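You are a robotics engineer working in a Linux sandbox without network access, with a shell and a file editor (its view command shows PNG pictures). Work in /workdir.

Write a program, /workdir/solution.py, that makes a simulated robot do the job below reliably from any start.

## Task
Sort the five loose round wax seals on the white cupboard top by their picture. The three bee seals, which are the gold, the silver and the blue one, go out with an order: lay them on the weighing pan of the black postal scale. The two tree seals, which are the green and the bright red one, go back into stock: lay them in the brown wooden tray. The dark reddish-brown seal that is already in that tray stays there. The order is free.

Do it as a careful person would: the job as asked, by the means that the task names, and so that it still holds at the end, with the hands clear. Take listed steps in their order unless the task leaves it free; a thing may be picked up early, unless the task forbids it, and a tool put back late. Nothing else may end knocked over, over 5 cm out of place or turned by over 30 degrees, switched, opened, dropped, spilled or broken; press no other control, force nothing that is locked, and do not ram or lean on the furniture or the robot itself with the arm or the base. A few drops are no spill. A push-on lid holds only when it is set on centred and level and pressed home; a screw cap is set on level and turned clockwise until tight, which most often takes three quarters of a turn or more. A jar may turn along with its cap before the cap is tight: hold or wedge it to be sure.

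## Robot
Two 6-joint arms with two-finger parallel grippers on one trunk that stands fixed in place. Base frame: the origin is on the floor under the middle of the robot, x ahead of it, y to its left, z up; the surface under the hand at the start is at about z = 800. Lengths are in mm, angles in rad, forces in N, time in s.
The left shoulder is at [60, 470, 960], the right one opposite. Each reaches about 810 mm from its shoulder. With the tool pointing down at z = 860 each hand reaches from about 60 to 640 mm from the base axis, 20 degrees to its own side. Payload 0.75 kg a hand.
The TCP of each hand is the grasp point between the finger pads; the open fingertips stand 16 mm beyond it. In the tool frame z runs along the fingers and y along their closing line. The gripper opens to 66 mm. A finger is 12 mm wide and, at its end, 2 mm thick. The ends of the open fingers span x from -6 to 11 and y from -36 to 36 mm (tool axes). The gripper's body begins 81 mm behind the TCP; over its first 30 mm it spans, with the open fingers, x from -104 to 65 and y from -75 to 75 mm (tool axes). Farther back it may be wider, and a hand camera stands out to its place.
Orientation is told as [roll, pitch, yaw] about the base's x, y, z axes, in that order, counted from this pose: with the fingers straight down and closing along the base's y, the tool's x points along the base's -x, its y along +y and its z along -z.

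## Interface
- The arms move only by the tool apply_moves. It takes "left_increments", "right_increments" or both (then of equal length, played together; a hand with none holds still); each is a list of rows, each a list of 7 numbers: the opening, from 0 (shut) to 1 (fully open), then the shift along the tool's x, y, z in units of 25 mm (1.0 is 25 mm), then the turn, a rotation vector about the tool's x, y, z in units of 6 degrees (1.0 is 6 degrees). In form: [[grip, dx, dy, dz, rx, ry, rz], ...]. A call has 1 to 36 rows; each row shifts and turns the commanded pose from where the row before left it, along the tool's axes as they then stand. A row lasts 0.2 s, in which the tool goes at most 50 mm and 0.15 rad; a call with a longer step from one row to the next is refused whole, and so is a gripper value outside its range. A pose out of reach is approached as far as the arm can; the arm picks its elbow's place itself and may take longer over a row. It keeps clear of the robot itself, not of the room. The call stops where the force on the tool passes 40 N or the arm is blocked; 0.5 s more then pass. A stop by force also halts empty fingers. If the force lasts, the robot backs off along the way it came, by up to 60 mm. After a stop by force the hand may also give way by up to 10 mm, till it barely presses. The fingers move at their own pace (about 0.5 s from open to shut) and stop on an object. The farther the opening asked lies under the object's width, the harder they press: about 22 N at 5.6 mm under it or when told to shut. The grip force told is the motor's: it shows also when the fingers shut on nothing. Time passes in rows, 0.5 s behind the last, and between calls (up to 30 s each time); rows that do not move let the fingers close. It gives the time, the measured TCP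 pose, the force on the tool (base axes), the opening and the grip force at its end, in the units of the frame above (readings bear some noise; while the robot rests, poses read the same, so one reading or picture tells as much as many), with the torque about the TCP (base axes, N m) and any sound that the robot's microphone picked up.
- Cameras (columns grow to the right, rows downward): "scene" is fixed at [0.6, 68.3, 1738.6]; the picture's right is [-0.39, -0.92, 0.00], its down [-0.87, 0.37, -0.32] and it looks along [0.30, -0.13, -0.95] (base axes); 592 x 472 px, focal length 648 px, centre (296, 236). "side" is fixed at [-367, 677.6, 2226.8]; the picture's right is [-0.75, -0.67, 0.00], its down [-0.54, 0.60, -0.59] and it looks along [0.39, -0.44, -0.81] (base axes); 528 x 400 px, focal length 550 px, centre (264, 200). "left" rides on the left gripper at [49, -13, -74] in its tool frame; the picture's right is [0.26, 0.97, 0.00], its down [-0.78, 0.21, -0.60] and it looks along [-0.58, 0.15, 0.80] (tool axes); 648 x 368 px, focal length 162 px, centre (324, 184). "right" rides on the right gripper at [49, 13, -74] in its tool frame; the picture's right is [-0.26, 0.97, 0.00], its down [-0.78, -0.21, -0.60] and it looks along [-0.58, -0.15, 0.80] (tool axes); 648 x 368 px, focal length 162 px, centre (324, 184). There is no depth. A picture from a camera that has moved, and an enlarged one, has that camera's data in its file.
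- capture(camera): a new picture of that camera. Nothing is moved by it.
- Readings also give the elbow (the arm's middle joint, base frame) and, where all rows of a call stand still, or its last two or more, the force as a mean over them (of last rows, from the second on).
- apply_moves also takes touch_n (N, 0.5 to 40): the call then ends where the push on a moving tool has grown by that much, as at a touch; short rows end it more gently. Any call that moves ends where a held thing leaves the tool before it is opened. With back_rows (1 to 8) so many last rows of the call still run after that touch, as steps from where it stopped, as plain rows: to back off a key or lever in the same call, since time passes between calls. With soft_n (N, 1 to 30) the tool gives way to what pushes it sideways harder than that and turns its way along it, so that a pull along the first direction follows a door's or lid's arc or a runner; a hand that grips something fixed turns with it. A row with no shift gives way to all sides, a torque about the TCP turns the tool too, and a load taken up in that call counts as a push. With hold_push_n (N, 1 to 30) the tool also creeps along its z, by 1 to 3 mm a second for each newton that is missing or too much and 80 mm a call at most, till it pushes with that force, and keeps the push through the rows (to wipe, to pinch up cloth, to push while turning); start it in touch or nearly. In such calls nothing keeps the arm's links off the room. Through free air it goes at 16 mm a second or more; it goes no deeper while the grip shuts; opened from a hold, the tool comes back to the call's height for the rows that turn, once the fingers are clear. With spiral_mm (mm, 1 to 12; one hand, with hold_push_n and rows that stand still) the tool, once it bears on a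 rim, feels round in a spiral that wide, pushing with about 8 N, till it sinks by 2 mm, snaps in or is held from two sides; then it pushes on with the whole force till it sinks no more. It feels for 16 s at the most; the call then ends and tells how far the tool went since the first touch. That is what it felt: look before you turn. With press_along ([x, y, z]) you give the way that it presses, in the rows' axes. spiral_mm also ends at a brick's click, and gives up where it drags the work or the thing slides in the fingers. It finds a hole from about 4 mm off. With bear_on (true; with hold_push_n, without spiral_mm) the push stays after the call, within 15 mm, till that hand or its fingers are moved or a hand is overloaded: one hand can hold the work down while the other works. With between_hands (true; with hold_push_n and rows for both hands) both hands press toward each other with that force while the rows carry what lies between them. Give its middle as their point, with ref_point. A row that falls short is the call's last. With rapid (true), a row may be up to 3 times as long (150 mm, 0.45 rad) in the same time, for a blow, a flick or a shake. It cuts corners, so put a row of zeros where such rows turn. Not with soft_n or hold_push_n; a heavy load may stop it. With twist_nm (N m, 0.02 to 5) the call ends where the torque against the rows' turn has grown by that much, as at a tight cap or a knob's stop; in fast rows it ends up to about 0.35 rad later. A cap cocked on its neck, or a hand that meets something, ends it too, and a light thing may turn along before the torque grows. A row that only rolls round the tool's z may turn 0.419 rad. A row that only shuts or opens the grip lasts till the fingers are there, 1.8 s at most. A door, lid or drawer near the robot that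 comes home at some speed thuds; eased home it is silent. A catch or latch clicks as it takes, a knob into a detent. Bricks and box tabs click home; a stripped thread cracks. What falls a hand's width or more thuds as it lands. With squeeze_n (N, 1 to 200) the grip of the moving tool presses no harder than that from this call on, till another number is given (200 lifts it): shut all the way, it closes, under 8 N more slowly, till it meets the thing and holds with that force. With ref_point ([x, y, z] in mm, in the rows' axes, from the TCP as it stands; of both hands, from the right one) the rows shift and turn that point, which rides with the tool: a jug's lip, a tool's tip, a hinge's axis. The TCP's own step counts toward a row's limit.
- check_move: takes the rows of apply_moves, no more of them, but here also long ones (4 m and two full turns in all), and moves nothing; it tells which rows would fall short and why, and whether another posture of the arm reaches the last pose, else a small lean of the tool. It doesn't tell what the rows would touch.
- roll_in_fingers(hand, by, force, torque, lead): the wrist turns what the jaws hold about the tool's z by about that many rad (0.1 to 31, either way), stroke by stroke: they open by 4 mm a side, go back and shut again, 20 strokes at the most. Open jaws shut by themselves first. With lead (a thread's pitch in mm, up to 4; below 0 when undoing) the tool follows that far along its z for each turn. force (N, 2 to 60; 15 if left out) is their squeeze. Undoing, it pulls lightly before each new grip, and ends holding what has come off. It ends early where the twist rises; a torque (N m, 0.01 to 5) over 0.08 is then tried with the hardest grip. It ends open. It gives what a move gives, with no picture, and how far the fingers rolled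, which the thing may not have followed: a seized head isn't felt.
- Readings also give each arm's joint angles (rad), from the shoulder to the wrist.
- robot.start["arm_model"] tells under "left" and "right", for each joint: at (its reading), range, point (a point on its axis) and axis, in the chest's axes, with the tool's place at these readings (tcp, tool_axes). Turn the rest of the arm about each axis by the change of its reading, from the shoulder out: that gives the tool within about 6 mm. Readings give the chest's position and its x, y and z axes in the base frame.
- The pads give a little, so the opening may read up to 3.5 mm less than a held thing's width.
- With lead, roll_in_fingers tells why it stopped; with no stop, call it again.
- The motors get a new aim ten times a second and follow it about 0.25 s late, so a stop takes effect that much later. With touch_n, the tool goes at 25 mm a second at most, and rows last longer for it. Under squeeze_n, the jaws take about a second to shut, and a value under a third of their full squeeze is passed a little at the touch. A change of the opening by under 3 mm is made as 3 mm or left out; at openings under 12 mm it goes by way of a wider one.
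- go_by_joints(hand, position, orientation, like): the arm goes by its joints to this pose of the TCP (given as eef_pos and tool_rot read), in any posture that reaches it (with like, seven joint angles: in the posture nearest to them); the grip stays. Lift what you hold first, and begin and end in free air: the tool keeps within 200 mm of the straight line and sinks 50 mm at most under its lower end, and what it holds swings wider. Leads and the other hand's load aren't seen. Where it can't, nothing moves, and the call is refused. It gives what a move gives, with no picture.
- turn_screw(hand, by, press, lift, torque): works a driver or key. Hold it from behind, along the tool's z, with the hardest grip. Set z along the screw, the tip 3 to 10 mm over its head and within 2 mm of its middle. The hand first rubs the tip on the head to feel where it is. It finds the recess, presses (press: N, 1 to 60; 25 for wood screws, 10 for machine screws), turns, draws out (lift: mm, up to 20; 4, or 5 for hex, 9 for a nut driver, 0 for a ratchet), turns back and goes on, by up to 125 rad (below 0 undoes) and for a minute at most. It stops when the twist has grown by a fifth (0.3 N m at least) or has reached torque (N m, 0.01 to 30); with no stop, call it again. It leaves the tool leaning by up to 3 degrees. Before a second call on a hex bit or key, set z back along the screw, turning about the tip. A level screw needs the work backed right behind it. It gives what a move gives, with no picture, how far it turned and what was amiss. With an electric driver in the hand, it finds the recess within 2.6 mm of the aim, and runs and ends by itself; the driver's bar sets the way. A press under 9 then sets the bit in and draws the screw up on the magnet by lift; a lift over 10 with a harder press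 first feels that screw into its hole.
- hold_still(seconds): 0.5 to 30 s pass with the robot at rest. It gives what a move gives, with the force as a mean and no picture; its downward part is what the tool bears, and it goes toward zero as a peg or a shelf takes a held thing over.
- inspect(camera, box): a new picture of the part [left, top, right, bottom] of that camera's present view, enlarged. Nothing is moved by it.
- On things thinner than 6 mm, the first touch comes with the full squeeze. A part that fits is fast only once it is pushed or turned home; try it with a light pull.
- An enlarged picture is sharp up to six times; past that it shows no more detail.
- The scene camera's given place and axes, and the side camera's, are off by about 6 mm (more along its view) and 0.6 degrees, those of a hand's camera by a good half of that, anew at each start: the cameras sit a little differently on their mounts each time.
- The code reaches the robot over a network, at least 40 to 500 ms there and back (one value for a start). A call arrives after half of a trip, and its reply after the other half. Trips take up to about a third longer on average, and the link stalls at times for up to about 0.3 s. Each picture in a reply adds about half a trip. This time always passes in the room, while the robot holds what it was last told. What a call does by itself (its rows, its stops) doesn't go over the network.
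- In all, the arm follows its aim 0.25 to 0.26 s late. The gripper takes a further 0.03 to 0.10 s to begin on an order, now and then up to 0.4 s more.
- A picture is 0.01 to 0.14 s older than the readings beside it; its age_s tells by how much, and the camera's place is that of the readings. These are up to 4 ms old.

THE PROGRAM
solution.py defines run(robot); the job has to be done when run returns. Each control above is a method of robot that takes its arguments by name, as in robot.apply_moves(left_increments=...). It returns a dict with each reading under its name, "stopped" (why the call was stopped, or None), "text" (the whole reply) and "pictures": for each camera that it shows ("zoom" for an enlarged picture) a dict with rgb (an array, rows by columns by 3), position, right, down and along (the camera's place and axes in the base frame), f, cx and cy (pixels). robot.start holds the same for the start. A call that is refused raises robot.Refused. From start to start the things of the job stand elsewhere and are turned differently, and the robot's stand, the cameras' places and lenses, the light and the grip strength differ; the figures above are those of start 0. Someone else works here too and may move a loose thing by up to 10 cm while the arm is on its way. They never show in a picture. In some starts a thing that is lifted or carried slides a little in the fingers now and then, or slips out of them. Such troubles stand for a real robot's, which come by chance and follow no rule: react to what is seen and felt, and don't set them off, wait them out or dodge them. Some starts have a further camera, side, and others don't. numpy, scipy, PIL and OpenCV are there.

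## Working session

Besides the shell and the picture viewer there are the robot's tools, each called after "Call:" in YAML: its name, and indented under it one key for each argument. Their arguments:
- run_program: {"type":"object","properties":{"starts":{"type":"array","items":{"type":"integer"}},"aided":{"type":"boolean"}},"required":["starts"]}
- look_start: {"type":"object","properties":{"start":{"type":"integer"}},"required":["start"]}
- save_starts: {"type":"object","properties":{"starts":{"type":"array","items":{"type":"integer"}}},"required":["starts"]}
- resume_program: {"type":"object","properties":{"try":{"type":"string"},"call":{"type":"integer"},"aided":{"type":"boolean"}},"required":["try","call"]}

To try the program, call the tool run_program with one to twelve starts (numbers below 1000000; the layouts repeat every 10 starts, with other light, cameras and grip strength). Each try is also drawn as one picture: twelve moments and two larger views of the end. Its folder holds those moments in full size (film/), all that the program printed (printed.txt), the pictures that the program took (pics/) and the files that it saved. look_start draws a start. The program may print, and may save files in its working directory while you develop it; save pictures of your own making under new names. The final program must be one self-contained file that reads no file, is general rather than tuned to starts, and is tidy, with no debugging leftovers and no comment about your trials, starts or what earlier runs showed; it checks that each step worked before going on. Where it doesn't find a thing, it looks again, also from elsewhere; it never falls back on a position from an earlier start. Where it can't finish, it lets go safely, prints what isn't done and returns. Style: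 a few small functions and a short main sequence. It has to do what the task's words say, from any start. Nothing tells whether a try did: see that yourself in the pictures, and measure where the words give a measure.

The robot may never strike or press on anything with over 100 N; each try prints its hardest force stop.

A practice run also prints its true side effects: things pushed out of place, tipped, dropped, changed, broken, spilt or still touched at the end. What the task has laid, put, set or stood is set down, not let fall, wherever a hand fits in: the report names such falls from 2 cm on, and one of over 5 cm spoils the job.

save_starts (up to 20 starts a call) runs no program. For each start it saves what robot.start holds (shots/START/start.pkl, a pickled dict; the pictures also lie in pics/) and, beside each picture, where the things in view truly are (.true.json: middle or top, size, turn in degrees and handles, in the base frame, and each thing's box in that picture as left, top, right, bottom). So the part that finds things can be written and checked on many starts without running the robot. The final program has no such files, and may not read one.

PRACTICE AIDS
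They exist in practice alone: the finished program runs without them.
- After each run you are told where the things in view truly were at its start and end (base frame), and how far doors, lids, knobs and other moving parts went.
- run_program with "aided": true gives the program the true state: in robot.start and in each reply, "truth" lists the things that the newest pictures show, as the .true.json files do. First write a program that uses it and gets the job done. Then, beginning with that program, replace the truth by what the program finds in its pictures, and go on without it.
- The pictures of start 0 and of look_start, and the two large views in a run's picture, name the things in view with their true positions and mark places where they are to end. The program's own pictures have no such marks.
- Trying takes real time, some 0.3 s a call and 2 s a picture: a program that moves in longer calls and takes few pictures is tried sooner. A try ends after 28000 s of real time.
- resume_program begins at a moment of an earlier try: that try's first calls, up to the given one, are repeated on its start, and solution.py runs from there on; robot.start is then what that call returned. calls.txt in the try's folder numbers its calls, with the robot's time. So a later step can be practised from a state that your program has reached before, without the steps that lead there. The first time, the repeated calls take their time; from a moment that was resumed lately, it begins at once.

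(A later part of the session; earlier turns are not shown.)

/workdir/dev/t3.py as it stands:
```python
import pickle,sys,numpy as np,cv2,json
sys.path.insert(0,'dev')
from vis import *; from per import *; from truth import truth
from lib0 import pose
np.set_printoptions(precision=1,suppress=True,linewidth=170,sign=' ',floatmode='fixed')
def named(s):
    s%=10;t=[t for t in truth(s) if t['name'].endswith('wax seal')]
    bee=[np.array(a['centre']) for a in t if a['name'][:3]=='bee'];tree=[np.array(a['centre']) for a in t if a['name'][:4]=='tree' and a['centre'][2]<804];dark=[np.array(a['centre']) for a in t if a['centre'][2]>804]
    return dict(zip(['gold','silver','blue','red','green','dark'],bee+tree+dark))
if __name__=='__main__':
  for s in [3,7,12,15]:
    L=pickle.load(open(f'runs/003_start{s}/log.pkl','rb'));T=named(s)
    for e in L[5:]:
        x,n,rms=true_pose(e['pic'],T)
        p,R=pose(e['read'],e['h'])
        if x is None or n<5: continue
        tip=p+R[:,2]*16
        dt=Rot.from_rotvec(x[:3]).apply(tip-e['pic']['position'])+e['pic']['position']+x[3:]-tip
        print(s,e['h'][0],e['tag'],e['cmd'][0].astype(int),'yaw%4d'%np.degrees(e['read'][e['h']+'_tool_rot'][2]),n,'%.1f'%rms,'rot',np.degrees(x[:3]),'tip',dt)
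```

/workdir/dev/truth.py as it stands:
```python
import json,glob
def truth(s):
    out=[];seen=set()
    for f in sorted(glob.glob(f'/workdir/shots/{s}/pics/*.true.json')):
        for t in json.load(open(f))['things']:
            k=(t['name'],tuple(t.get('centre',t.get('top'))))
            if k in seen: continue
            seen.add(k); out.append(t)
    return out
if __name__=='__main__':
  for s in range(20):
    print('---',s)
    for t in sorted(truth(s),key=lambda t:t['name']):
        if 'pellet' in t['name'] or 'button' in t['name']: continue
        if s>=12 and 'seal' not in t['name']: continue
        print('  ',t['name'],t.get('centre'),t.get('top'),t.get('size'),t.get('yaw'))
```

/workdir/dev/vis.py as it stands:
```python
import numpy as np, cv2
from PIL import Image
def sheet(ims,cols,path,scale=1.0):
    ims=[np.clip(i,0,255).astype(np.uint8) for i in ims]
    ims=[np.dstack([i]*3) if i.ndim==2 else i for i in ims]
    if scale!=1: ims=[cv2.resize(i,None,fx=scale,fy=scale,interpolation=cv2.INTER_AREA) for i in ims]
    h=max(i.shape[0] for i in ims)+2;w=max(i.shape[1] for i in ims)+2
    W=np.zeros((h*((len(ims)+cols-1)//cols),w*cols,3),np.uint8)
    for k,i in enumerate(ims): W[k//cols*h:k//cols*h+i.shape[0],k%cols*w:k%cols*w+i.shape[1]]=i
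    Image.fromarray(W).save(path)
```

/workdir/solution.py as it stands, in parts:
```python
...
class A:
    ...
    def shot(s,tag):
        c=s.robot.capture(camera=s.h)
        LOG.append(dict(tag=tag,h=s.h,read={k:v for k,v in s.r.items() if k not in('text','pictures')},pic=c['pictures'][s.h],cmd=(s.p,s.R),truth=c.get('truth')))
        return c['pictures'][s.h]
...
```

View /workdir/dev/a.png

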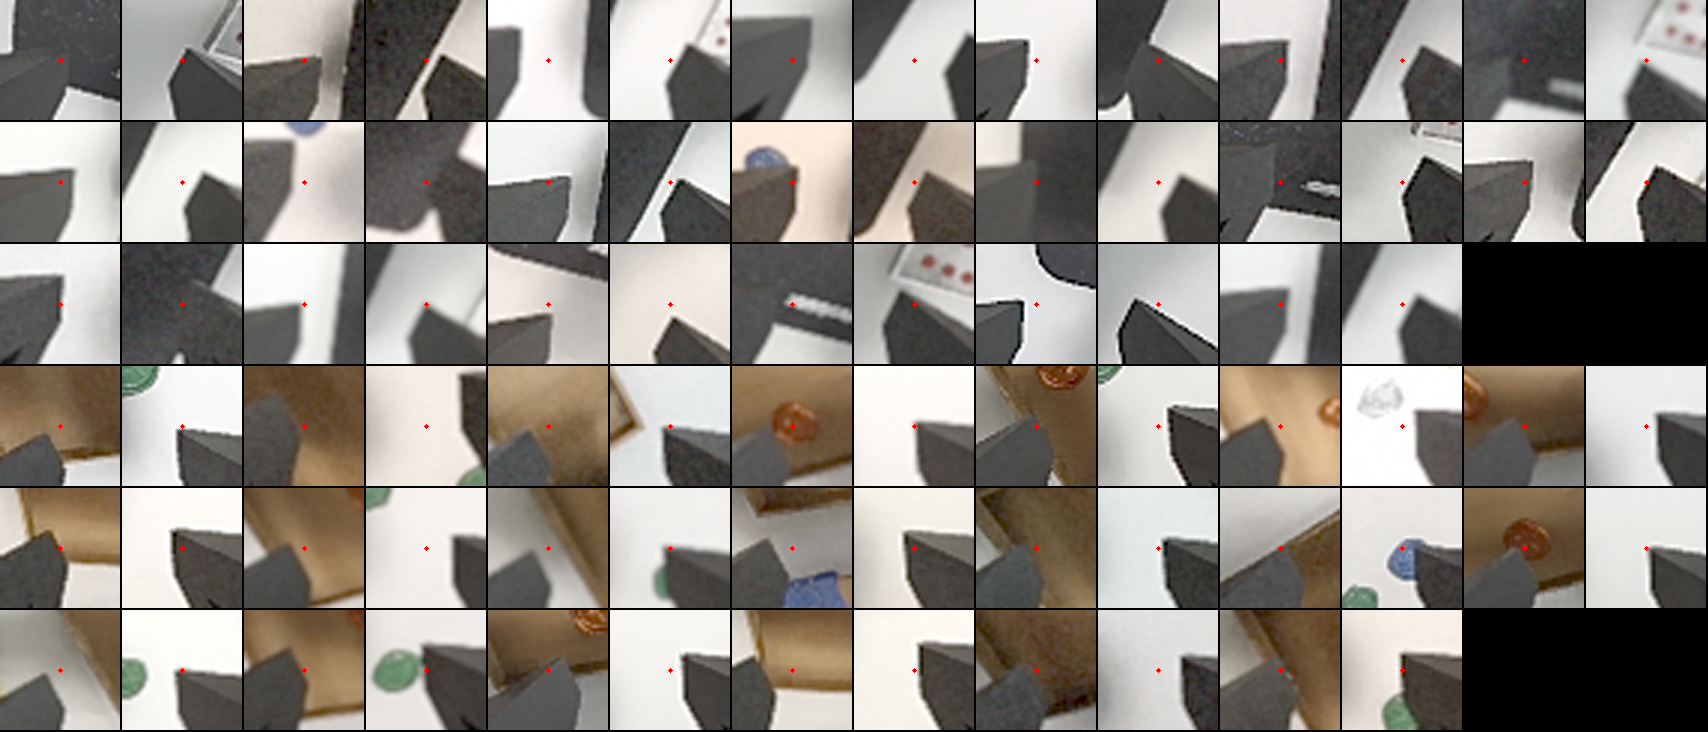

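```bash
cd /workdir; cat > dev/sol.py <<'E'
"""Sort the wax seals: the bees onto the scale's pan, the trees into the wooden tray.

The fixed camera maps the seals. The arms' readings are off by millimetres and degrees,
so each hand finds its true pose from the mapped seals in its own camera.
Lengths are in mm; a hand's pose is the point between its fingertips and the tool's axes.
"""
import colorsys
import itertools
from dataclasses import dataclass, replace

import cv2
import numpy as np
from scipy.ndimage import map_coordinates, maximum_filter
from scipy.optimize import least_squares, minimize
from scipy.spatial.transform import Rotation

TABLE = 800.0
RIM = TABLE + 18                    # top of the scale and of the tray's walls
AREA = np.array([[220, -380], [600, 400]])
SEAL_RADIUS, SEAL_HEIGHT = 16.5, 4.0
GOALS = {"gold": "scale", "silver": "scale", "blue": "scale", "green": "tray", "red": "tray"}
HUES = {"red": (-30, 9), "brown": (9, 28), "gold": (28, 65), "green": (90, 180), "blue": (190, 260)}
TIP = 16.0                          # from the TCP to the fingertips
FULL_OPENING, OPENING = 66.0, 50.0
UP = np.array([0.0, 0.0, 1.0])
DOWN = np.diag([-1.0, 1.0, -1.0])   # the tool's axes at zero roll, pitch and yaw


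class Retry(Exception):
    """A step did not work out; the hand draws back and the top is looked at afresh."""


def turn(axes, degrees):
    return Rotation.from_euler(axes, degrees, degrees=True).as_matrix()


def grid(low, high, step):
    """The (x, y) points of a rectangle, as an array of rows by columns by 2."""
    return np.stack(np.meshgrid(*(np.arange(a, b + 1e-6, step) for a, b in zip(low, high)), indexing="ij"), -1)


def at_height(xy, z):
    return np.concatenate([xy, np.full((*np.shape(xy)[:-1], 1), z)], -1)


# ---------------------------------------------------------------- seeing

@dataclass
class View:
    """A picture with its camera; a hand's camera also knows where the fingers are."""
    rgb: np.ndarray
    position: np.ndarray
    axes: np.ndarray
    f: float
    centre: np.ndarray
    fingers: tuple = None

    @classmethod
    def of(cls, picture):
        axes = np.stack([picture[k] for k in ("right", "down", "along")], 1)
        return cls(picture["rgb"].astype(np.float32), np.array(picture["position"]), axes,
                   picture["f"], np.array([picture["cx"], picture["cy"]]))

    def project(self, points):
        local = (points - self.position) @ self.axes
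        return local[..., :2] / np.maximum(local[..., 2:], 1.0) * self.f + self.centre

    def locate(self, pixel, z):
        ray = self.axes @ np.append((pixel - self.centre) / self.f, 1)
        return self.position + ray * (z - self.position[2]) / ray[2]

    def shows(self, points):
        pixels = self.project(points)
        seen = ((pixels > 1) & (pixels < np.array(self.rgb.shape[1::-1]) - 1)).all(-1)
        if self.fingers:
            tip, axes, opening = self.fingers
            eye, rays = (self.position - tip) @ axes, (points - self.position) @ axes
            x, y, _ = np.moveaxis(eye - rays * eye[2] / np.maximum(rays[..., 2:], 1.0), -1, 0)
            seen &= (x > 6) | (abs(y) < opening / 2 - 0.5)
        return seen

    def box(self, points):
        pixels, size = self.project(points).reshape(-1, 2), self.rgb.shape[1::-1]
        low = np.clip(pixels.min(0), 0, np.subtract(size, 40))
        return [int(v) for v in (*low, *np.clip(pixels.max(0), low + 40, size))]

    def sample(self, points):
        """The colours at a grid of points, as shares of the top's white, and which are seen."""
        pixels = (self.project(points) - 0.5).astype(np.float32)
        colours = cv2.remap(self.rgb, pixels, None, cv2.INTER_LINEAR, borderMode=cv2.BORDER_REPLICATE)
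        return colours / self.white(), self.shows(points)

    def white(self):
        pixels = self.rgb[::4, ::4].reshape(-1, 3)
        level = pixels.min(1)
        return np.median(pixels[level >= 0.7 * np.percentile(level, 97)], 0) + 1


def colour_name(rgb):
    hue, saturation, value = colorsys.rgb_to_hsv(*rgb)
    if saturation < 0.2:
        return "silver" if value > 0.15 else None
    hue = (hue * 360 + 30) % 360 - 30
    return next((name for name, (low, high) in HUES.items() if low <= hue < high), None)


def find_discs(view, low, high):
    """Seal-sized discs as (score, colour, pixel), best first. Their edges all face one middle."""
    points = at_height(grid(low, high, 1), TABLE + SEAL_HEIGHT / 2)
    colours, seen = view.sample(points)
    image = cv2.GaussianBlur(np.log(colours + 0.1), (0, 0), 1)
    slope = cv2.Sobel(image, -1, 0, 1) / 8 + 1j * cv2.Sobel(image, -1, 1, 0) / 8
    edges = (slope ** 2).mean(2) / ((abs(slope) ** 2).mean(2) + 0.015 ** 2) * seen
    offsets = grid((-18, -18), (18, 18), 1) @ [1, 1j]
    ring = (abs(offsets) >= 11) & (abs(offsets) <= 18)
    kernel = ring * np.exp(2j * np.angle(offsets)) / ring.sum()
    score = cv2.filter2D(edges.real, -1, kernel.real) + cv2.filter2D(edges.imag, -1, kernel.imag)
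    score = cv2.GaussianBlur(score, (0, 0), 1)
    peaks = (score == maximum_filter(score, 21)) & (score > 0.35) & seen
    discs = []
    for i, j in np.argwhere(peaks[18:-18, 18:-18]) + 18:
        around = np.s_[i - 18:i + 19, j - 18:j + 19]
        if seen[around][ring].mean() < 0.9:
            continue
        shift = [(c - a) / (2 * (2 * b - a - c) + 1e-9) for a, b, c in (score[i - 1:i + 2, j], score[i, j - 1:j + 2])]
        colour = colour_name(np.median(colours[around][abs(offsets) < 12], 0))
        discs.append((score[i, j], colour, view.project(points[i, j] + [*shift, 0])))
    return sorted(discs, key=lambda disc: -disc[0])


def hsv(colours):
    return np.moveaxis(cv2.cvtColor(colours.astype(np.float32), cv2.COLOR_RGB2HSV), -1, 0)


def is_black(colours):
    return colours.max(-1) < 0.4


def is_wood(colours):
    hue, saturation, value = hsv(colours)
    return (hue > 12) & (hue < 50) & (saturation > 0.3) & (value > 0.08)


@dataclass
class Place:
    """The scale or the tray. `room` is the part of it in which seals may lie."""
    side: str
    size: tuple
    room: tuple
    floor: float
    looks: callable
    middle: np.ndarray = None
    axes: np.ndarray = None

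    def margin(self, xy):
        """How far a point lies inside the room."""
        return (np.divide(self.room, 2) - abs((xy - self.middle) @ self.axes)).min(-1)

    def covers(self, xy):
        return (abs((xy - self.middle) @ self.axes) < np.divide(self.size, 2)).all(-1)


PLACES = {"scale": Place("left", (220, 170), (104, 146), RIM, is_black),
          "tray": Place("right", (170, 130), (164, 124), TABLE + 3, is_wood)}


def find_place(place, views):
    """The place at the pose where its outline best parts its own colour from the rest."""
    points = at_height(grid(*AREA, 2), (TABLE + RIM) / 2)
    votes = np.zeros(points.shape[:2], np.float32)
    for view in views:
        colours, seen = view.sample(points)
        votes += (2 * place.looks(colours) - 1) * seen
    offsets, fits = grid((-150, -150), (150, 150), 2), []
    for angle in range(0, 180, 3):
        axes = turn("z", angle)[:2, :2]
        outside = (abs(offsets @ axes) - np.divide(place.size, 2)).max(-1)
        inner, outer = (outside < 0) & (outside > -12), (outside > 0) & (outside < 12)
        score = cv2.filter2D(votes, -1, inner / inner.sum() - outer / outer.sum(), borderType=cv2.BORDER_CONSTANT)
        peak = np.unravel_index(score.argmax(), score.shape)
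        fits.append((score[peak] / 2, points[peak][:2], axes))
    score, middle, axes = max(fits, key=lambda fit: fit[0])
    note("place", place.side, score, middle, np.degrees(np.arctan2(axes[1, 0], axes[0, 0])))
    return replace(place, middle=middle, axes=axes) if score > 0.4 else None


class Top:
    """What is known of the cupboard top: the two places and where each seal lies."""

    def __init__(self, robot):
        whole = View.of(robot.capture(camera="scene")["pictures"]["scene"])
        self.views, self.sightings = [whole], {}
        for y in np.linspace(AREA[0, 1], AREA[1, 1] - 290, 3):
            low, high = (AREA[0, 0], y), (AREA[1, 0], y + 290)
            box = whole.box(at_height(grid(low, high, 10), TABLE))
            self.add_seals(View.of(robot.inspect(camera="scene", box=box)["pictures"]["zoom"]))
        self.find_places()

    def add_seals(self, view):
        known = {colour for colour, sighting in self.sightings.items() if view.fingers}
        for score, colour, pixel in find_discs(view, *AREA):
            if colour and colour not in known and score > self.sightings.get(colour, (0.5,))[0]:
                self.sightings[colour] = score, view, pixel

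    def find_places(self):
        self.places = {name: find_place(place, self.views) for name, place in PLACES.items()}
        self.seals = {}
        for colour, (_, view, pixel) in self.sightings.items():
            self.seals[colour] = view.locate(pixel, TABLE + SEAL_HEIGHT / 2)
            for place in filter(None, self.places.values()):
                raised = view.locate(pixel, place.floor + SEAL_HEIGHT / 2)
                if place.covers(raised[:2]):
                    self.seals[colour] = raised
        note("seals", {c: (np.round(p, 1).tolist(), round(float(self.sightings[c][0]), 2)) for c, p in self.seals.items()})

    def add(self, view):
        self.views.append(view)
        self.add_seals(view)
        self.find_places()

    def to_do(self):
        def sorted_out(colour):
            place = self.places[GOALS[colour]]
            return place and colour in self.seals and place.margin(self.seals[colour][:2]) > SEAL_RADIUS - 2
        return [colour for colour in GOALS if not sorted_out(colour)]

    def obstacles(self, but):
        """Points on all that the hand has to stay clear of, other than the seal `but`."""
        circle = np.array([turn("z", angle)[0] for angle in range(0, 360, 15)]) * SEAL_RADIUS
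        points = [seal + circle + UP * SEAL_HEIGHT / 2 for colour, seal in self.seals.items() if colour != but]
        for place in filter(None, self.places.values()):
            half = np.divide(place.size, 2)
            outline = grid(-half, half, 5)
            outline = outline[(abs(outline) > half - 1).any(-1)]
            points.append(at_height(place.middle + outline @ place.axes.T, RIM + 2))
        floor = at_height(grid(*AREA, 4), TABLE)
        coloured = np.zeros(floor.shape[:2], bool)
        for view in self.views:
            colours, seen = view.sample(floor)
            hue, saturation, value = hsv(colours)
            coloured |= seen & (saturation > 0.45) & (value > 0.1) & (hue > 60) & (hue < 300)
        for seal in self.seals.values():
            coloured &= np.linalg.norm(floor - seal, axis=-1) > 2.2 * SEAL_RADIUS
        tall = cv2.morphologyEx(coloured.astype(np.uint8), cv2.MORPH_OPEN, np.ones((3, 3)))
        with_handle = cv2.dilate(tall, cv2.getStructuringElement(cv2.MORPH_ELLIPSE, (13, 13)))
        for mask, height in ((with_handle, 40), (with_handle, 75), (tall, 98)):
            points.append(floor[::2, ::2][mask[::2, ::2] > 0] + UP * height)
        return np.concatenate(points)


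# ---------------------------------------------------------------- a hand

class Hand:
    def __init__(self, robot, side):
        self.robot, self.side, self.sign = robot, side, 1 if side == "left" else -1
        self.read(robot.start)
        self.command, self.opening = self.reading, FULL_OPENING
        self.wide = View.of(robot.start["pictures"][side])
        self.camera_axes = self.reading[1].T @ self.wide.axes
        self.camera_offset = np.array([49.0, -13.0 * self.sign, -74.0 - TIP])
        self.mount = None                # the camera's shift on its mount, in tool axes
        self.error = np.zeros(6)         # true pose less read pose: shift and rotation vector
        self.located = False
        model = robot.start["arm_model"][side]
        shoulder, elbow, wrist = np.array(model["point"])[[1, 3, 5]]
        self.shoulder = shoulder + robot.start["chest position"]
        self.reach = np.linalg.norm(elbow - shoulder) + np.linalg.norm(wrist - elbow)
        self.length = np.linalg.norm(model["tcp"] - wrist) + TIP

    def read(self, reply):
        axes = Rotation.from_euler("xyz", reply[f"{self.side}_tool_rot"]).as_matrix() @ DOWN
        self.reading = reply[f"{self.side}_eef_pos"] + TIP * axes[:, 2], axes
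        self.width = reply[f"{self.side}_grip_width"]

    def pose(self, error=None):
        error = self.error if error is None else error
        return self.reading[0] + error[:3], Rotation.from_rotvec(error[3:]).as_matrix() @ self.reading[1]

    def as_read(self, tip, axes):
        return tip - self.error[:3], Rotation.from_rotvec(-self.error[3:]).as_matrix() @ axes

    def slack(self, tip, axes):
        """How much farther the arm could stretch at this pose."""
        tip, axes = self.as_read(tip, axes)
        return self.reach - np.linalg.norm(tip - self.length * axes[:, 2] - self.shoulder)

    def drive(self, tip, axes, step=30.0):
        """Move the commanded pose, in the readings' terms, in a straight line and let the arm settle."""
        start, start_axes = self.command
        shift = tip - start - TIP * (axes - start_axes)[:, 2]
        rotation = Rotation.from_matrix(start_axes.T @ axes).as_rotvec()
        count = int(min(34, 1 + max(np.linalg.norm(shift) / step, np.linalg.norm(rotation) / 0.12)))
        grip, rows = self.opening / FULL_OPENING, []
        for i in range(count):
            now = start_axes @ Rotation.from_rotvec(rotation * i / count).as_matrix()
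            rows.append([grip, *(shift @ now / count / 25).tolist(), *(np.degrees(rotation) / count / 6).tolist()])
        reply = self.robot.apply_moves(**{f"{self.side}_increments": rows + [[grip] + [0.0] * 6] * 2})
        self.read(reply)
        self.command = tip, axes
        note("drive", self.side, reply["clock"], "cmd", tip, "read", self.reading[0], "true", self.pose()[0], "tilt", np.degrees(self.pose()[1][2, :2]), "F", reply[f"{self.side}_ft_force"], "w", self.width, reply["stopped"])
        if reply["stopped"] or np.linalg.norm(self.reading[0] - tip) > 35:
            self.command = self.reading
            raise Retry(f"the {self.side} arm was stopped: {reply['stopped']}")

    def go(self, tip, axes, step=30.0):
        self.drive(*self.as_read(tip, axes), step)

    def shift(self, by, step=10.0):
        self.drive(self.command[0] + by, self.command[1], step)

    def open_to(self, opening):
        self.opening = opening
        self.shift(np.zeros(3))

    def park(self):
        tip = self.command[0]
        if tip[2] < TABLE + 150:
            self.shift(UP * (TABLE + 150 - tip[2]), 20)
        self.drive(np.array([280, 460 * self.sign, TABLE + 230]), DOWN)

    def corrected(self, view, error=None):
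        tip, axes = self.pose(error)
        offset = self.camera_offset + (0 if self.mount is None else self.mount)
        return replace(view, position=tip + axes @ offset, axes=axes @ self.camera_axes,
                       fingers=(tip, axes, self.width))

    def look(self, points=None):
        """A picture from the hand's camera, enlarged to these points if any are given."""
        if points is None:
            view = View.of(self.robot.capture(camera=self.side)["pictures"][self.side])
        else:
            box = self.corrected(self.wide).box(points)
            view = View.of(self.robot.inspect(camera=self.side, box=box)["pictures"]["zoom"])
        axes = view.axes @ self.camera_axes.T
        self.reading = view.position - axes @ self.camera_offset, axes
        return self.corrected(view)

    def find_mount(self):
        """Find the camera's shift on its mount by fitting the fingertips' outline to a picture."""
        tip, axes = self.pose()
        view = self.look(tip + at_height(grid((-25, -45), (20, 45), 5), 0) @ axes.T)
        tip, axes, opening = view.fingers
        corners = np.array([[7.8, 13.4, -20], [5, 2.2, 0], [5, 0.2, 0], [-4.6, 0.2, 0], [-13, 2.6, -20]]) + [0, opening / 2, 0]
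        shares = np.linspace(0.1, 0.9, 10)[:, None]
        edges = [(corners[i] * [1, side, 1], corners[i + 1] * [1, side, 1], side) for side in (-1, 1) for i in (0, 2, 3)]
        outline = tip + np.concatenate([a + (b - a) * shares for a, b, _ in edges]) @ axes.T
        lines = [side * np.subtract(*view.project(tip + np.array([a, b]) @ axes.T)) for a, b, side in edges]
        outward = np.repeat([[dy, -dx] / np.hypot(dx, dy) for dx, dy in lines], len(shares), 0)
        grey = np.clip((view.rgb / view.white()).mean(2), 0.1, 0.4) / 0.3

        def contrast(mounts, blur):
            image = cv2.GaussianBlur(grey, (0, 0), blur)
            pixels = view.project(outline - (mounts @ axes.T)[:, None]) - 0.5
            out, inside = (map_coordinates(image, (pixels + s * 1.5 * blur * outward).T[::-1], order=1, mode="nearest") for s in (1, -1))
            return (out - inside).mean(0)

        mount = np.zeros(3)
        for span, step, blur in ((np.array([9, 9, 21]), 1.5, 4), (2, 0.5, 2), (0.8, 0.2, 1)):
            steps = np.array(list(itertools.product(*(np.arange(-s, s + 0.01, step) for s in span * np.ones(3)))))
            mounts = mount + steps @ self.camera_axes.T
            scores = contrast(mounts, blur)
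            mount = mounts[scores.argmax()]
        note("mount", self.side, mount, scores.max())
        if scores.max() < 0.3:
            raise Retry(f"the {self.side} fingertips are not clear in the picture")
        self.mount = mount

    def locate(self, view, seals):
        """Correct the hand's pose by the mapped seals in its picture; gives the colours that fit."""
        doubt = np.array([4, 4, 3, 0.015, 0.015, 0.04] if self.located else [15, 15, 8, 0.07, 0.07, 0.07])
        before, points = self.error, np.array(list(seals.values()))

        def fit(matches):
            def residuals(error):
                seen = self.corrected(view, error)
                misses = [(seen.locate(pixel, seals[c][2]) - seals[c])[:2] / 0.6 for c, pixel in matches.items()]
                return np.concatenate([*misses, (error - before) / doubt])
            result = least_squares(residuals, before, x_scale=doubt)
            return result.cost - 8 * len(matches), result.x, list(matches)

        for gate in (25, 8) if self.located else (70, 15, 8):
            seen, matches = self.corrected(view), {}
            for score, colour, pixel in find_discs(seen, points[:, :2].min(0) - gate - 25, points[:, :2].max(0) + gate + 25):
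                if colour in seals and np.linalg.norm(seen.locate(pixel, seals[colour][2]) - seals[colour]) < gate:
                    matches.setdefault(colour, pixel)
            subsets = itertools.chain(*(itertools.combinations(matches, n) for n in range(max(0, len(matches) - 2), len(matches) + 1)))
            cost, self.error, colours = min((fit({c: matches[c] for c in subset}) for subset in subsets), key=lambda r: r[0])
        note("locate", self.side, list(matches), colours, cost + 8 * len(colours), self.error[:3], np.degrees(self.error[3:]))
        self.located |= len(colours) >= 3
        return colours


# ---------------------------------------------------------------- planning

def clearance(points, tip, axes, opening):
    """The least gap between the points and the fingers or the gripper's body."""
    x, y, z = ((points - tip) @ axes).T
    rise = np.clip(-z, 0, 70)
    fingers = np.max([abs(x) - 5 - 0.42 * rise, abs(y) - opening / 2 - 2 - 0.57 * rise, z], 0)
    body = np.max([x - 65, -104 - x, abs(y) - 75, z + 81 + TIP], 0)
    return min(fingers.min(), body.min())


def orientation(yaw, lean):
    """Tool axes with a level closing line, the fingertips leaning away from the camera's side."""
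    return turn("ZY", (yaw, -lean)) @ DOWN


def bearing(hand, point):
    return np.degrees(np.arctan2(*(point - hand.shoulder)[1::-1]))


def plan_grasp(hand, seal, place, obstacles):
    """The yaw and lean that are in reach and leave the most room, here and on the way to the place."""
    tip = seal - UP * SEAL_HEIGHT / 2
    way = np.linspace(at_height(tip[:2], RIM + 15), at_height(place.middle, RIM + 15), 6)[:4]
    options = []
    for twist, lean in itertools.product(range(-90, 91, 10), range(0, 25, 3)):
        yaw = bearing(hand, tip) + twist
        axes = orientation(yaw, lean)
        slack = hand.slack(tip + UP * 55, axes)
        if slack > 10:
            gap = min(clearance(obstacles, tip, axes, OPENING), *(clearance(obstacles, p, axes, 32) for p in way))
            options.append((min(gap, 9) + min(slack, 30) / 10 - lean / 4 - abs(twist) / 40, gap, slack, yaw, lean))
    if not options:
        raise Retry("a seal is out of reach")
    note("grasp", max(options))
    return max(options)[-2:]


def plan_spot(hand, place, seals, obstacles, yaw, lean):
    """Where to lay a seal: well inside the place and clear of the others, leaving room for more."""
    half = np.divide(place.room, 2) - SEAL_RADIUS - 14
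    options = []
    near = obstacles[np.linalg.norm(obstacles[:, :2] - place.middle, axis=1) < 220]
    for xy in place.middle + grid(-half, half, 7).reshape(-1, 2) @ place.axes.T:
        tip = at_height(xy, place.floor)
        apart = min([np.linalg.norm(xy - seal[:2]) - 2 * SEAL_RADIUS for seal in seals] + [99])
        for twist in range(-90, 91, 15):
            axes = orientation(bearing(hand, tip) + twist, lean)
            if hand.slack(at_height(xy, RIM + 35), axes) > 15:
                gap = min(clearance(near, tip, axes, 42), apart)
                options.append((min(gap, 16) - abs(bearing(hand, tip) + twist - yaw) / 60 + np.linalg.norm(xy - place.middle) / 100, gap, tip, axes))
    best = max(options, key=lambda option: option[0])
    note("spot", best[:3])
    return best[2:]


# ---------------------------------------------------------------- handling

def overlook(hand, top):
    """Look over the top from above; this fixes the hand's pose and fills in what the map lacks."""
    hand.opening = OPENING
    hand.drive(np.array([350, 50 * hand.sign, TABLE + 185]), DOWN)
    if hand.mount is None:
        hand.find_mount()
    view = hand.look()
    if len(hand.locate(view, top.seals)) < 3:
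        raise Retry(f"the {hand.side} hand does not see the seals where they were")
    top.add(hand.corrected(view))


def aim(hand, seals, colour):
    """Look at a seal from close by; gives the way from the fingertips to its foot."""
    near = {c: p for c, p in seals.items() if hand.corrected(hand.wide).shows(p) and np.linalg.norm(p - seals[colour]) < 130}
    near[colour] = seals[colour]
    corners = at_height(grid((-32, -32), (32, 32), 64), 0)
    view = hand.look(np.array([p + corners for p in near.values()]))
    if colour not in hand.locate(view, near):
        raise Retry(f"the {colour} seal is not where it was")
    return seals[colour] - UP * SEAL_HEIGHT / 2 - hand.pose()[0]


def touch_down(hand, by):
    hand.shift(by, 8)
    for _ in range(6):
        before = hand.reading[0][2]
        hand.shift(-2.5 * UP)
        if before - hand.reading[0][2] < 1.0:
            return
    raise Retry("the fingers meet no surface")


def pick(hand, top, colour, yaw, lean):
    seal, axes = top.seals[colour], orientation(yaw, lean)
    lead = -min(lean / 4, 4) * orientation(yaw, 0)[:, 0]
    hand.go(at_height(seal[:2], TABLE + 115), orientation(yaw, max(lean, 0)))
    hand.go(seal + UP * 45, axes)
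    aim(hand, top.seals, colour)
    lag = hand.command[0] - hand.reading[0]
    hand.go(seal + lead + lag + UP * 18, axes)
    way = aim(hand, {colour: seal}, colour) + lead
    note("way", way)
    touch_down(hand, way + UP * 2)
    way = aim(hand, {colour: seal}, colour) + lead
    note("at touch", way @ axes)
    hand.open_to(0)
    note("gripped", hand.width)
    hand.look()
    if not 26 < hand.width < 37:
        raise Retry(f"the {colour} seal is not in the fingers")


def lay(hand, spot, axes):
    tip, now = hand.pose()
    hand.go(at_height(tip[:2], RIM + 30), now, 10)
    hand.go(at_height(spot[:2], RIM + 30), axes, 20)
    hand.look()
    if not 26 < hand.width < 37:
        raise Retry("the seal has slipped out of the fingers")
    hand.go(spot + UP * 3, axes, 10)
    touch_down(hand, spot + UP * 2 - hand.pose()[0])
    hand.open_to(hand.width + 12)
    hand.look()


def sort_seal(hand, top, colour):
    overlook(hand, top)
    place = top.places[GOALS[colour]]
    if colour not in top.to_do():
        return
    if not place or colour not in top.seals:
        raise Retry(f"the {colour} seal or the {GOALS[colour]} is not found")
    obstacles = top.obstacles(but=colour)
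    yaw, lean = plan_grasp(hand, top.seals[colour], place, obstacles)
    others = [seal for c, seal in top.seals.items() if c != colour]
    spot, axes = plan_spot(hand, place, others, obstacles, yaw, lean)
    pick(hand, top, colour, yaw, lean)
    lay(hand, spot, axes)


def run(robot):
    hands = {side: Hand(robot, side) for side in ("left", "right")}
    for hand in hands.values():
        hand.park()
    for _ in range(9):
        top = Top(robot)
        if not top.to_do():
            print("All five seals are sorted.")
            return
        colour = top.to_do()[0]
        hand = hands[PLACES[GOALS[colour]].side]
        note("=====", colour)
        try:
            sort_seal(hand, top, colour)
        except Retry as trouble:
            print(f"Once more: {trouble}.")
            hand.open_to(OPENING)
        hand.park()
    print("Not done:", ", ".join(Top(robot).to_do()))
E
cat > dev/tail.py <<'E'


# ================= debug harness
import pickle, time, traceback
np.set_printoptions(precision=1, suppress=True, linewidth=250, legacy="1.25")
_TR = []
def note(*a):
    def f(v):
        if isinstance(v, (float, np.floating)): return f"{v:.2f}"
        if isinstance(v, tuple): return "(" + " ".join(f(x) for x in v) + ")"
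        return str(v)
    _TR.append(f"[{_R.n}] " + " ".join(f(v) for v in a))
class _Rec:
    def __init__(s, robot):
        s.robot, s.start, s.Refused, s.log, s.n = robot, robot.start, robot.Refused, [("start", {}, robot.start)], 0
    def __getattr__(s, name):
        def call(**k):
            r = getattr(s.robot, name)(**k); s.n += 1
            s.log.append((name, k, r)); return r
        return call
_run = run
def run(robot):
    global _R, print
    _R = _Rec(robot); real = print
    def print(*a):
        note("PRINT", *a); real(*a)
    try:
        _run(_R)
    except Exception:
        note(traceback.format_exc()); raise
    finally:
        note("cpu", time.process_time())
        open("trace.txt", "w").write("\n".join(_TR) + "\n")
        for _, _, r in _R.log:
            for p in r.get("pictures", {}).values():
                p["jpg"] = cv2.imencode(".png", p.pop("rgb"))[1]
        pickle.dump(_R.log, open("log.pkl", "wb"))
E
cat dev/sol.py dev/tail.py > solution.py
cat > dev/t9.py <<'E'
import pickle,sys,numpy as np,time
sys.path.insert(0,'dev')
import sol
from t3 import named
from truth import truth
sol.note=lambda *a:print('  ',*a)
np.set_printoptions(precision=1,suppress=True,linewidth=200,legacy='1.25')
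for s in [3,7,8]:
    L=pickle.load(open(f'runs/003_start{s}/log.pkl','rb'))
    class Rb:
        start=pickle.load(open(f'shots/{s}/start.pkl','rb'));k=0
        def capture(s,camera): return {'pictures':{camera:L[0]['pic']}}
        def inspect(s,camera,box): s.k+=1;return {'pictures':{'zoom':L[s.k]['pic']}}
    r=Rb();t0=time.time();top=sol.Top(r);print(s,time.time()-t0,[(t['name'],t['centre'],t['yaw']) for t in truth(s) if t['name'] in('postal scale','wax seal tray') and 'centre' in t])
    h=sol.Hand(r,'left');h.read(L[5]['read']);r.inspect=lambda camera,box:{'pictures':{'zoom':L[5]['pic']}};r.capture=lambda camera:{'pictures':{camera:L[5]['pic']}}
    h.find_mount();v=h.look();h.locate(v,top.seals);top.add(h.corrected(v));print(time.time()-t0)
    ob=top.obstacles('blue');y,l=sol.plan_grasp(h,top.seals['blue'],top.places['scale'],ob);sol.plan_spot(h,top.places['scale'],[],ob,y,l);print(len(ob),time.time()-t0)
E
python3 dev/t9.py
```

```text
   place left 0.9068276 [ 362.0  214.0] 0.0
   place right 0.963947 [ 396.0 -212.0] 89.99999999999999
   seals {'red': ([272.7, -159.8, 802.0], 0.74), 'brown': ([422.8, -218.1, 805.0], 0.65), 'gold': ([303.1, 63.5, 802.0], 0.81), 'blue': ([362.0, 27.4, 802.0], 0.8), 'green': ([330.1, -25.2, 802.0], 0.77), 'silver': ([289.0, 11.2, 802.0], 0.74)}
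3 0.8765609264373779 [('wax seal tray', [393.0, -205.0, 809.0], -91.0), ('postal scale', [360.0, 220.0, 809.0], -90.0)]
   mount left [-8.8 -2.5 -0.8] 0.4365943
   locate left ['blue', 'green', 'gold', 'silver'] ['blue', 'green', 'gold', 'silver'] 1.9977403179074216 [ 5.6 -4.5 -5.3] [-1.1 -0.4  6.5]
   place left 1.35041 [ 362.0  212.0] 0.0
   place right 1.3310409 [ 396.0 -212.0] 89.99999999999999
   seals {'red': ([272.7, -159.8, 802.0], 0.74), 'brown': ([422.8, -218.1, 805.0], 0.65), 'gold': ([303.1, 63.5, 802.0], 0.81), 'blue': ([362.0, 27.4, 802.0], 0.8), 'green': ([330.1, -25.2, 802.0], 0.77), 'silver': ([289.0, 11.2, 802.0], 0.74)}
1.8278732299804688
   grasp (12.0, 11.829705014798032, 60.47438818009891, -55.70295536540831, 0)
   spot (16.433800338154445, 19.329237785084533, array([ 382.5,  169.5,  818.0]))
1725 1.945908784866333
   place left 0.5632447 [ 412.0  218.0] 0.0
   place right 0.9203236 [ 434.0 -188.0] 72.0
   seals {'red': ([317.3, -34.7, 802.0], 0.7), 'brown': ([408.4, -166.8, 805.0], 0.68), 'green': ([394.8, -48.3, 802.0], 0.73), 'gold': ([335.4, 82.3, 802.0], 0.78), 'blue': ([450.3, 68.9, 802.0], 0.78), 'silver': ([372.9, 12.1, 802.0], 0.68)}
7 0.8556966781616211 [('wax seal tray', [432.0, -187.0, 809.0], 72.0), ('postal scale', [410.0, 220.0, 809.0], -90.0)]
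   mount left [-4.0 -2.6  0.3] 0.47817487
   locate left ['blue', 'green', 'red', 'gold'] ['blue', 'green', 'red', 'gold'] 0.3029004604310295 [ 1.1  6.1 -0.8] [-0.7  1.2  1.2]
   place left 0.81747067 [ 412.0  218.0] 0.0
   place right 1.2163262 [ 434.0 -188.0] 72.0
   seals {'red': ([317.3, -34.7, 802.0], 0.7), 'brown': ([408.4, -166.8, 805.0], 0.68), 'green': ([394.8, -48.3, 802.0], 0.73), 'gold': ([335.4, 82.3, 802.0], 0.78), 'blue': ([450.3, 68.9, 802.0], 0.78), 'silver': ([372.9, 12.1, 802.0], 0.68)}
1.7291820049285889
   grasp (9.75, 10.927589846318678, 66.38090711431914, -45.76691626371314, 9)
   spot (16.40827562410669, 16.959889706529488, array([ 390.5,  175.5,  818.0]))
1333 1.843872308731079
   place left 0.48246545 [ 334.0  250.0] 0.0
   place right 0.8209429 [ 362.0 -194.0] 6.000000000000001
   seals {'green': ([342.4, -26.0, 802.0], 0.77), 'brown': ([367.6, -164.7, 805.0], 0.72), 'gold': ([316.1, 107.4, 802.0], 0.8), 'blue': ([367.0, 72.1, 802.0], 0.8), 'red': ([271.4, -42.3, 802.0], 0.77), 'silver': ([315.5, 41.4, 802.0], 0.71)}
8 0.8025262355804443 [('postal scale', [360.0, 270.0, 809.0], -90.0), ('wax seal tray', [363.0, -173.0, 809.0], 6.0)]
   mount left [-10.3   0.5   6.6] 0.6158838
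   locate left ['blue', 'red', 'green', 'gold', 'silver', 'brown'] ['blue', 'red', 'green', 'gold', 'silver', 'brown'] 1.8921530619399434 [-1.5 -7.4  6.0] [-1.4  1.8 -2.1]
   place left 0.8986833 [ 360.0  248.0] 0.0
   place right 1.178867 [ 362.0 -194.0] 6.000000000000001
   seals {'green': ([342.4, -26.0, 802.0], 0.77), 'brown': ([367.6, -164.7, 805.0], 0.72), 'gold': ([316.1, 107.4, 802.0], 0.8), 'blue': ([367.0, 72.1, 802.0], 0.8), 'red': ([271.4, -42.3, 802.0], 0.77), 'silver': ([315.5, 41.4, 802.0], 0.71)}
1.7462093830108643
   grasp (12.0, 13.0, 97.16396840181005, -52.36279110031445, 0)
   spot (16.435382071857397, 17.208887395081938, array([ 380.5,  205.5,  818.0]))
1421 1.8592376708984375
```

Call:
run_program:
  starts: [0,1]
  aided: true

```text
start 0: the program ran to its end; ended at 246 s after 159 calls; force stops 0; side effects: none; picture: runs/005_start0/film.png
truly, at the start (base frame, mm): bee wax seal middle [314.0, 47.0, 802.0], turned -59.0 degrees; postal scale pan top [378.0, 170.0, 818.0], turned -90.0 degrees; bee wax seal middle [320.0, 0.0, 802.0], turned -1.0 degrees; bee wax seal middle [423.0, 23.0, 802.0], turned -167.0 degrees; tree wax seal middle [269.0, -72.0, 802.0], turned 14.0 degrees; wax seal tray top [359.0, -225.0, 803.0], turned 175.0 degrees; tree wax seal middle [378.0, -68.0, 802.0], turned 130.0 degrees; postal scale middle [360.0, 170.0, 809.0], turned -90.0 degrees; wax seal tray middle [359.0, -225.0, 809.0], turned 175.0 degrees; postal scale tare button middle [274.0, 115.0, 819.0], slid to -0.0 (shut 0.0, open 2.0); tree wax seal middle [348.0, -253.0, 805.0], turned 15.0 degrees; wax pellet middle [379.0, 351.0, 805.0], turned -39.0 degrees; wax pellet middle [401.0, 354.0, 805.0], turned 29.0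 degrees; wax pellet middle [419.0, 356.0, 805.0], turned 97.0 degrees; mug middle [515.0, -5.0, 847.0], turned 180.0 degrees; wax pellet middle [381.0, 373.0, 805.0], turned -56.0 degrees
truly, at the end (base frame, mm): bee wax seal middle [381.0, 25.0, 802.0], turned -63.0 degrees; postal scale pan top [378.0, 170.0, 818.0], turned -90.0 degrees; bee wax seal middle [320.0, 0.0, 802.0], turned -1.0 degrees; bee wax seal middle [423.0, 23.0, 802.0], turned -167.0 degrees; tree wax seal middle [269.0, -72.0, 802.0], turned 14.0 degrees; wax seal tray top [359.0, -225.0, 803.0], turned 175.0 degrees; tree wax seal middle [378.0, -68.0, 802.0], turned 130.0 degrees; bee seal die middle [300.0, 460.0, 844.0], turned -90.0 degrees; sponge middle [340.0, -400.0, 816.0]; stone tile middle [310.0, 570.0, 804.0], turned -90.0 degrees; wax pellet middle [383.0, 392.0, 805.0], turned -73.0 degrees; wax pellet middle [381.0, 373.0, 805.0], turned -56.0 degrees; wax pellet middle [397.0, 389.0, 805.0], turned -5.0 degrees; wax warmer switch middle [439.0, 510.0, 822.0], turned to 8.0 degrees (shut 8.0, open -8.0); wax pellet middle [399.0, 374.0, 805.0], turned 12.0 degrees; wax pellet middle [379.0, 351.0, 805.0], turned -39.0 degrees
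truly, parts that move: postal scale tare button slides from 0 (shut) to 2 (open) mm: -0 at the start, -0 to -0 on the way, -0 at the end; wax warmer switch turns from 8 (shut) to -8 (open) degrees: 8 at the start, 8 to 8 on the way, 8 at the end; spray bottle trigger turns from 0 (shut) to 20 (open) degrees: -0 at the start, -0 to -0 on the way, -0 at the end
Once more: the gold seal is not where it was.
Once more: the gold seal is not where it was.
Once more: the gold seal is not where it was.
Once more: the gold seal is not where it was.
Once more: the gold seal is not where it was.
Once more: the gold seal is not where it was.
Once more: the gold seal is not where it was.
Once more: the gold seal is not where it was.
Once more: the gold seal is not where it was.
Not done: gold, silver, blue, green, red

start 1: the program ran to its end; ended at 103 s after 79 calls; force stops 0; side effects: none; picture: runs/005_start1/film.png
truly, at the start (base frame, mm): bee wax seal middle [319.0, 83.0, 802.0], turned -43.0 degrees; postal scale pan top [428.0, 220.0, 818.0], turned -90.0 degrees; bee wax seal middle [314.0, 33.0, 802.0], turned 3.0 degrees; bee wax seal middle [392.0, 90.0, 802.0], turned -144.0 degrees; tree wax seal middle [375.0, -17.0, 802.0], turned 132.0 degrees; wax seal tray top [431.0, -205.0, 803.0], turned 9.0 degrees; tree wax seal middle [466.0, -17.0, 802.0], turned -26.0 degrees; postal scale tare button middle [324.0, 165.0, 819.0], slid to -0.0 (shut 0.0, open 2.0); postal scale middle [410.0, 220.0, 809.0], turned -90.0 degrees; tree wax seal middle [435.0, -175.0, 805.0], turned -151.0 degrees; wax seal tray middle [431.0, -205.0, 809.0], turned 9.0 degrees; mug middle [565.0, 45.0, 847.0], turned 180.0 degrees; wax pellet middle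 [429.0, 401.0, 805.0], turned -39.0 degrees; wax pellet middle [451.0, 404.0, 805.0], turned 29.0 degrees; sponge middle [390.0, -350.0, 816.0]; wax pellet middle [469.0, 406.0, 805.0], turned 97.0 degrees
truly, at the end (base frame, mm): bee wax seal middle [319.0, 83.0, 802.0], turned -43.0 degrees; postal scale pan top [428.0, 220.0, 818.0], turned -90.0 degrees; bee wax seal middle [314.0, 33.0, 802.0], turned 3.0 degrees; bee wax seal middle [392.0, 90.0, 802.0], turned -144.0 degrees; tree wax seal middle [375.0, -17.0, 802.0], turned 132.0 degrees; wax seal tray top [431.0, -205.0, 803.0], turned 9.0 degrees; tree wax seal middle [466.0, -17.0, 802.0], turned -26.0 degrees; bee seal die middle [350.0, 510.0, 844.0], turned -90.0 degrees; sponge middle [390.0, -350.0, 816.0]; wax pellet middle [429.0, 401.0, 805.0], turned -39.0 degrees; wax pellet tray middle [450.0, 430.0, 806.0], turned -90.0 degrees; wax pellet middle [451.0, 404.0, 805.0], turned 29.0 degrees; stone tile middle [360.0, 620.0, 804.0], turned -90.0 degrees; wax pellet middle [469.0, 406.0, 805.0], turned 97.0 degrees; wax warmer switch middle [489.0, 560.0, 822.0], turned to 8.0 degrees (shut 8.0, open -8.0); postal scale middle [410.0, 220.0, 809.0], turned -90.0 degrees
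truly, parts that move: postal scale tare button slides from 0 (shut) to 2 (open) mm: -0 at the start, -0 to -0 on the way, -0 at the end; wax warmer switch turns from 8 (shut) to -8 (open) degrees: 8 at the start, 8 to 8 on the way, 8 at the end; spray bottle trigger turns from 0 (shut) to 20 (open) degrees: -0 at the start, -0 to -0 on the way, -0 at the end
Once more: the left hand does not see the seals where they were.
Once more: the left hand does not see the seals where they were.
Once more: the left hand does not see the seals where they were.
Once more: the left hand does not see the seals where they were.
Once more: the left hand does not see the seals where they were.
Once more: the left hand does not see the seals where they were.
Once more: the left hand does not see the seals where they were.
Once more: the left hand does not see the seals where they were.
Once more: the left hand does not see the seals where they were.
Not done: gold, silver, blue, green, red
```

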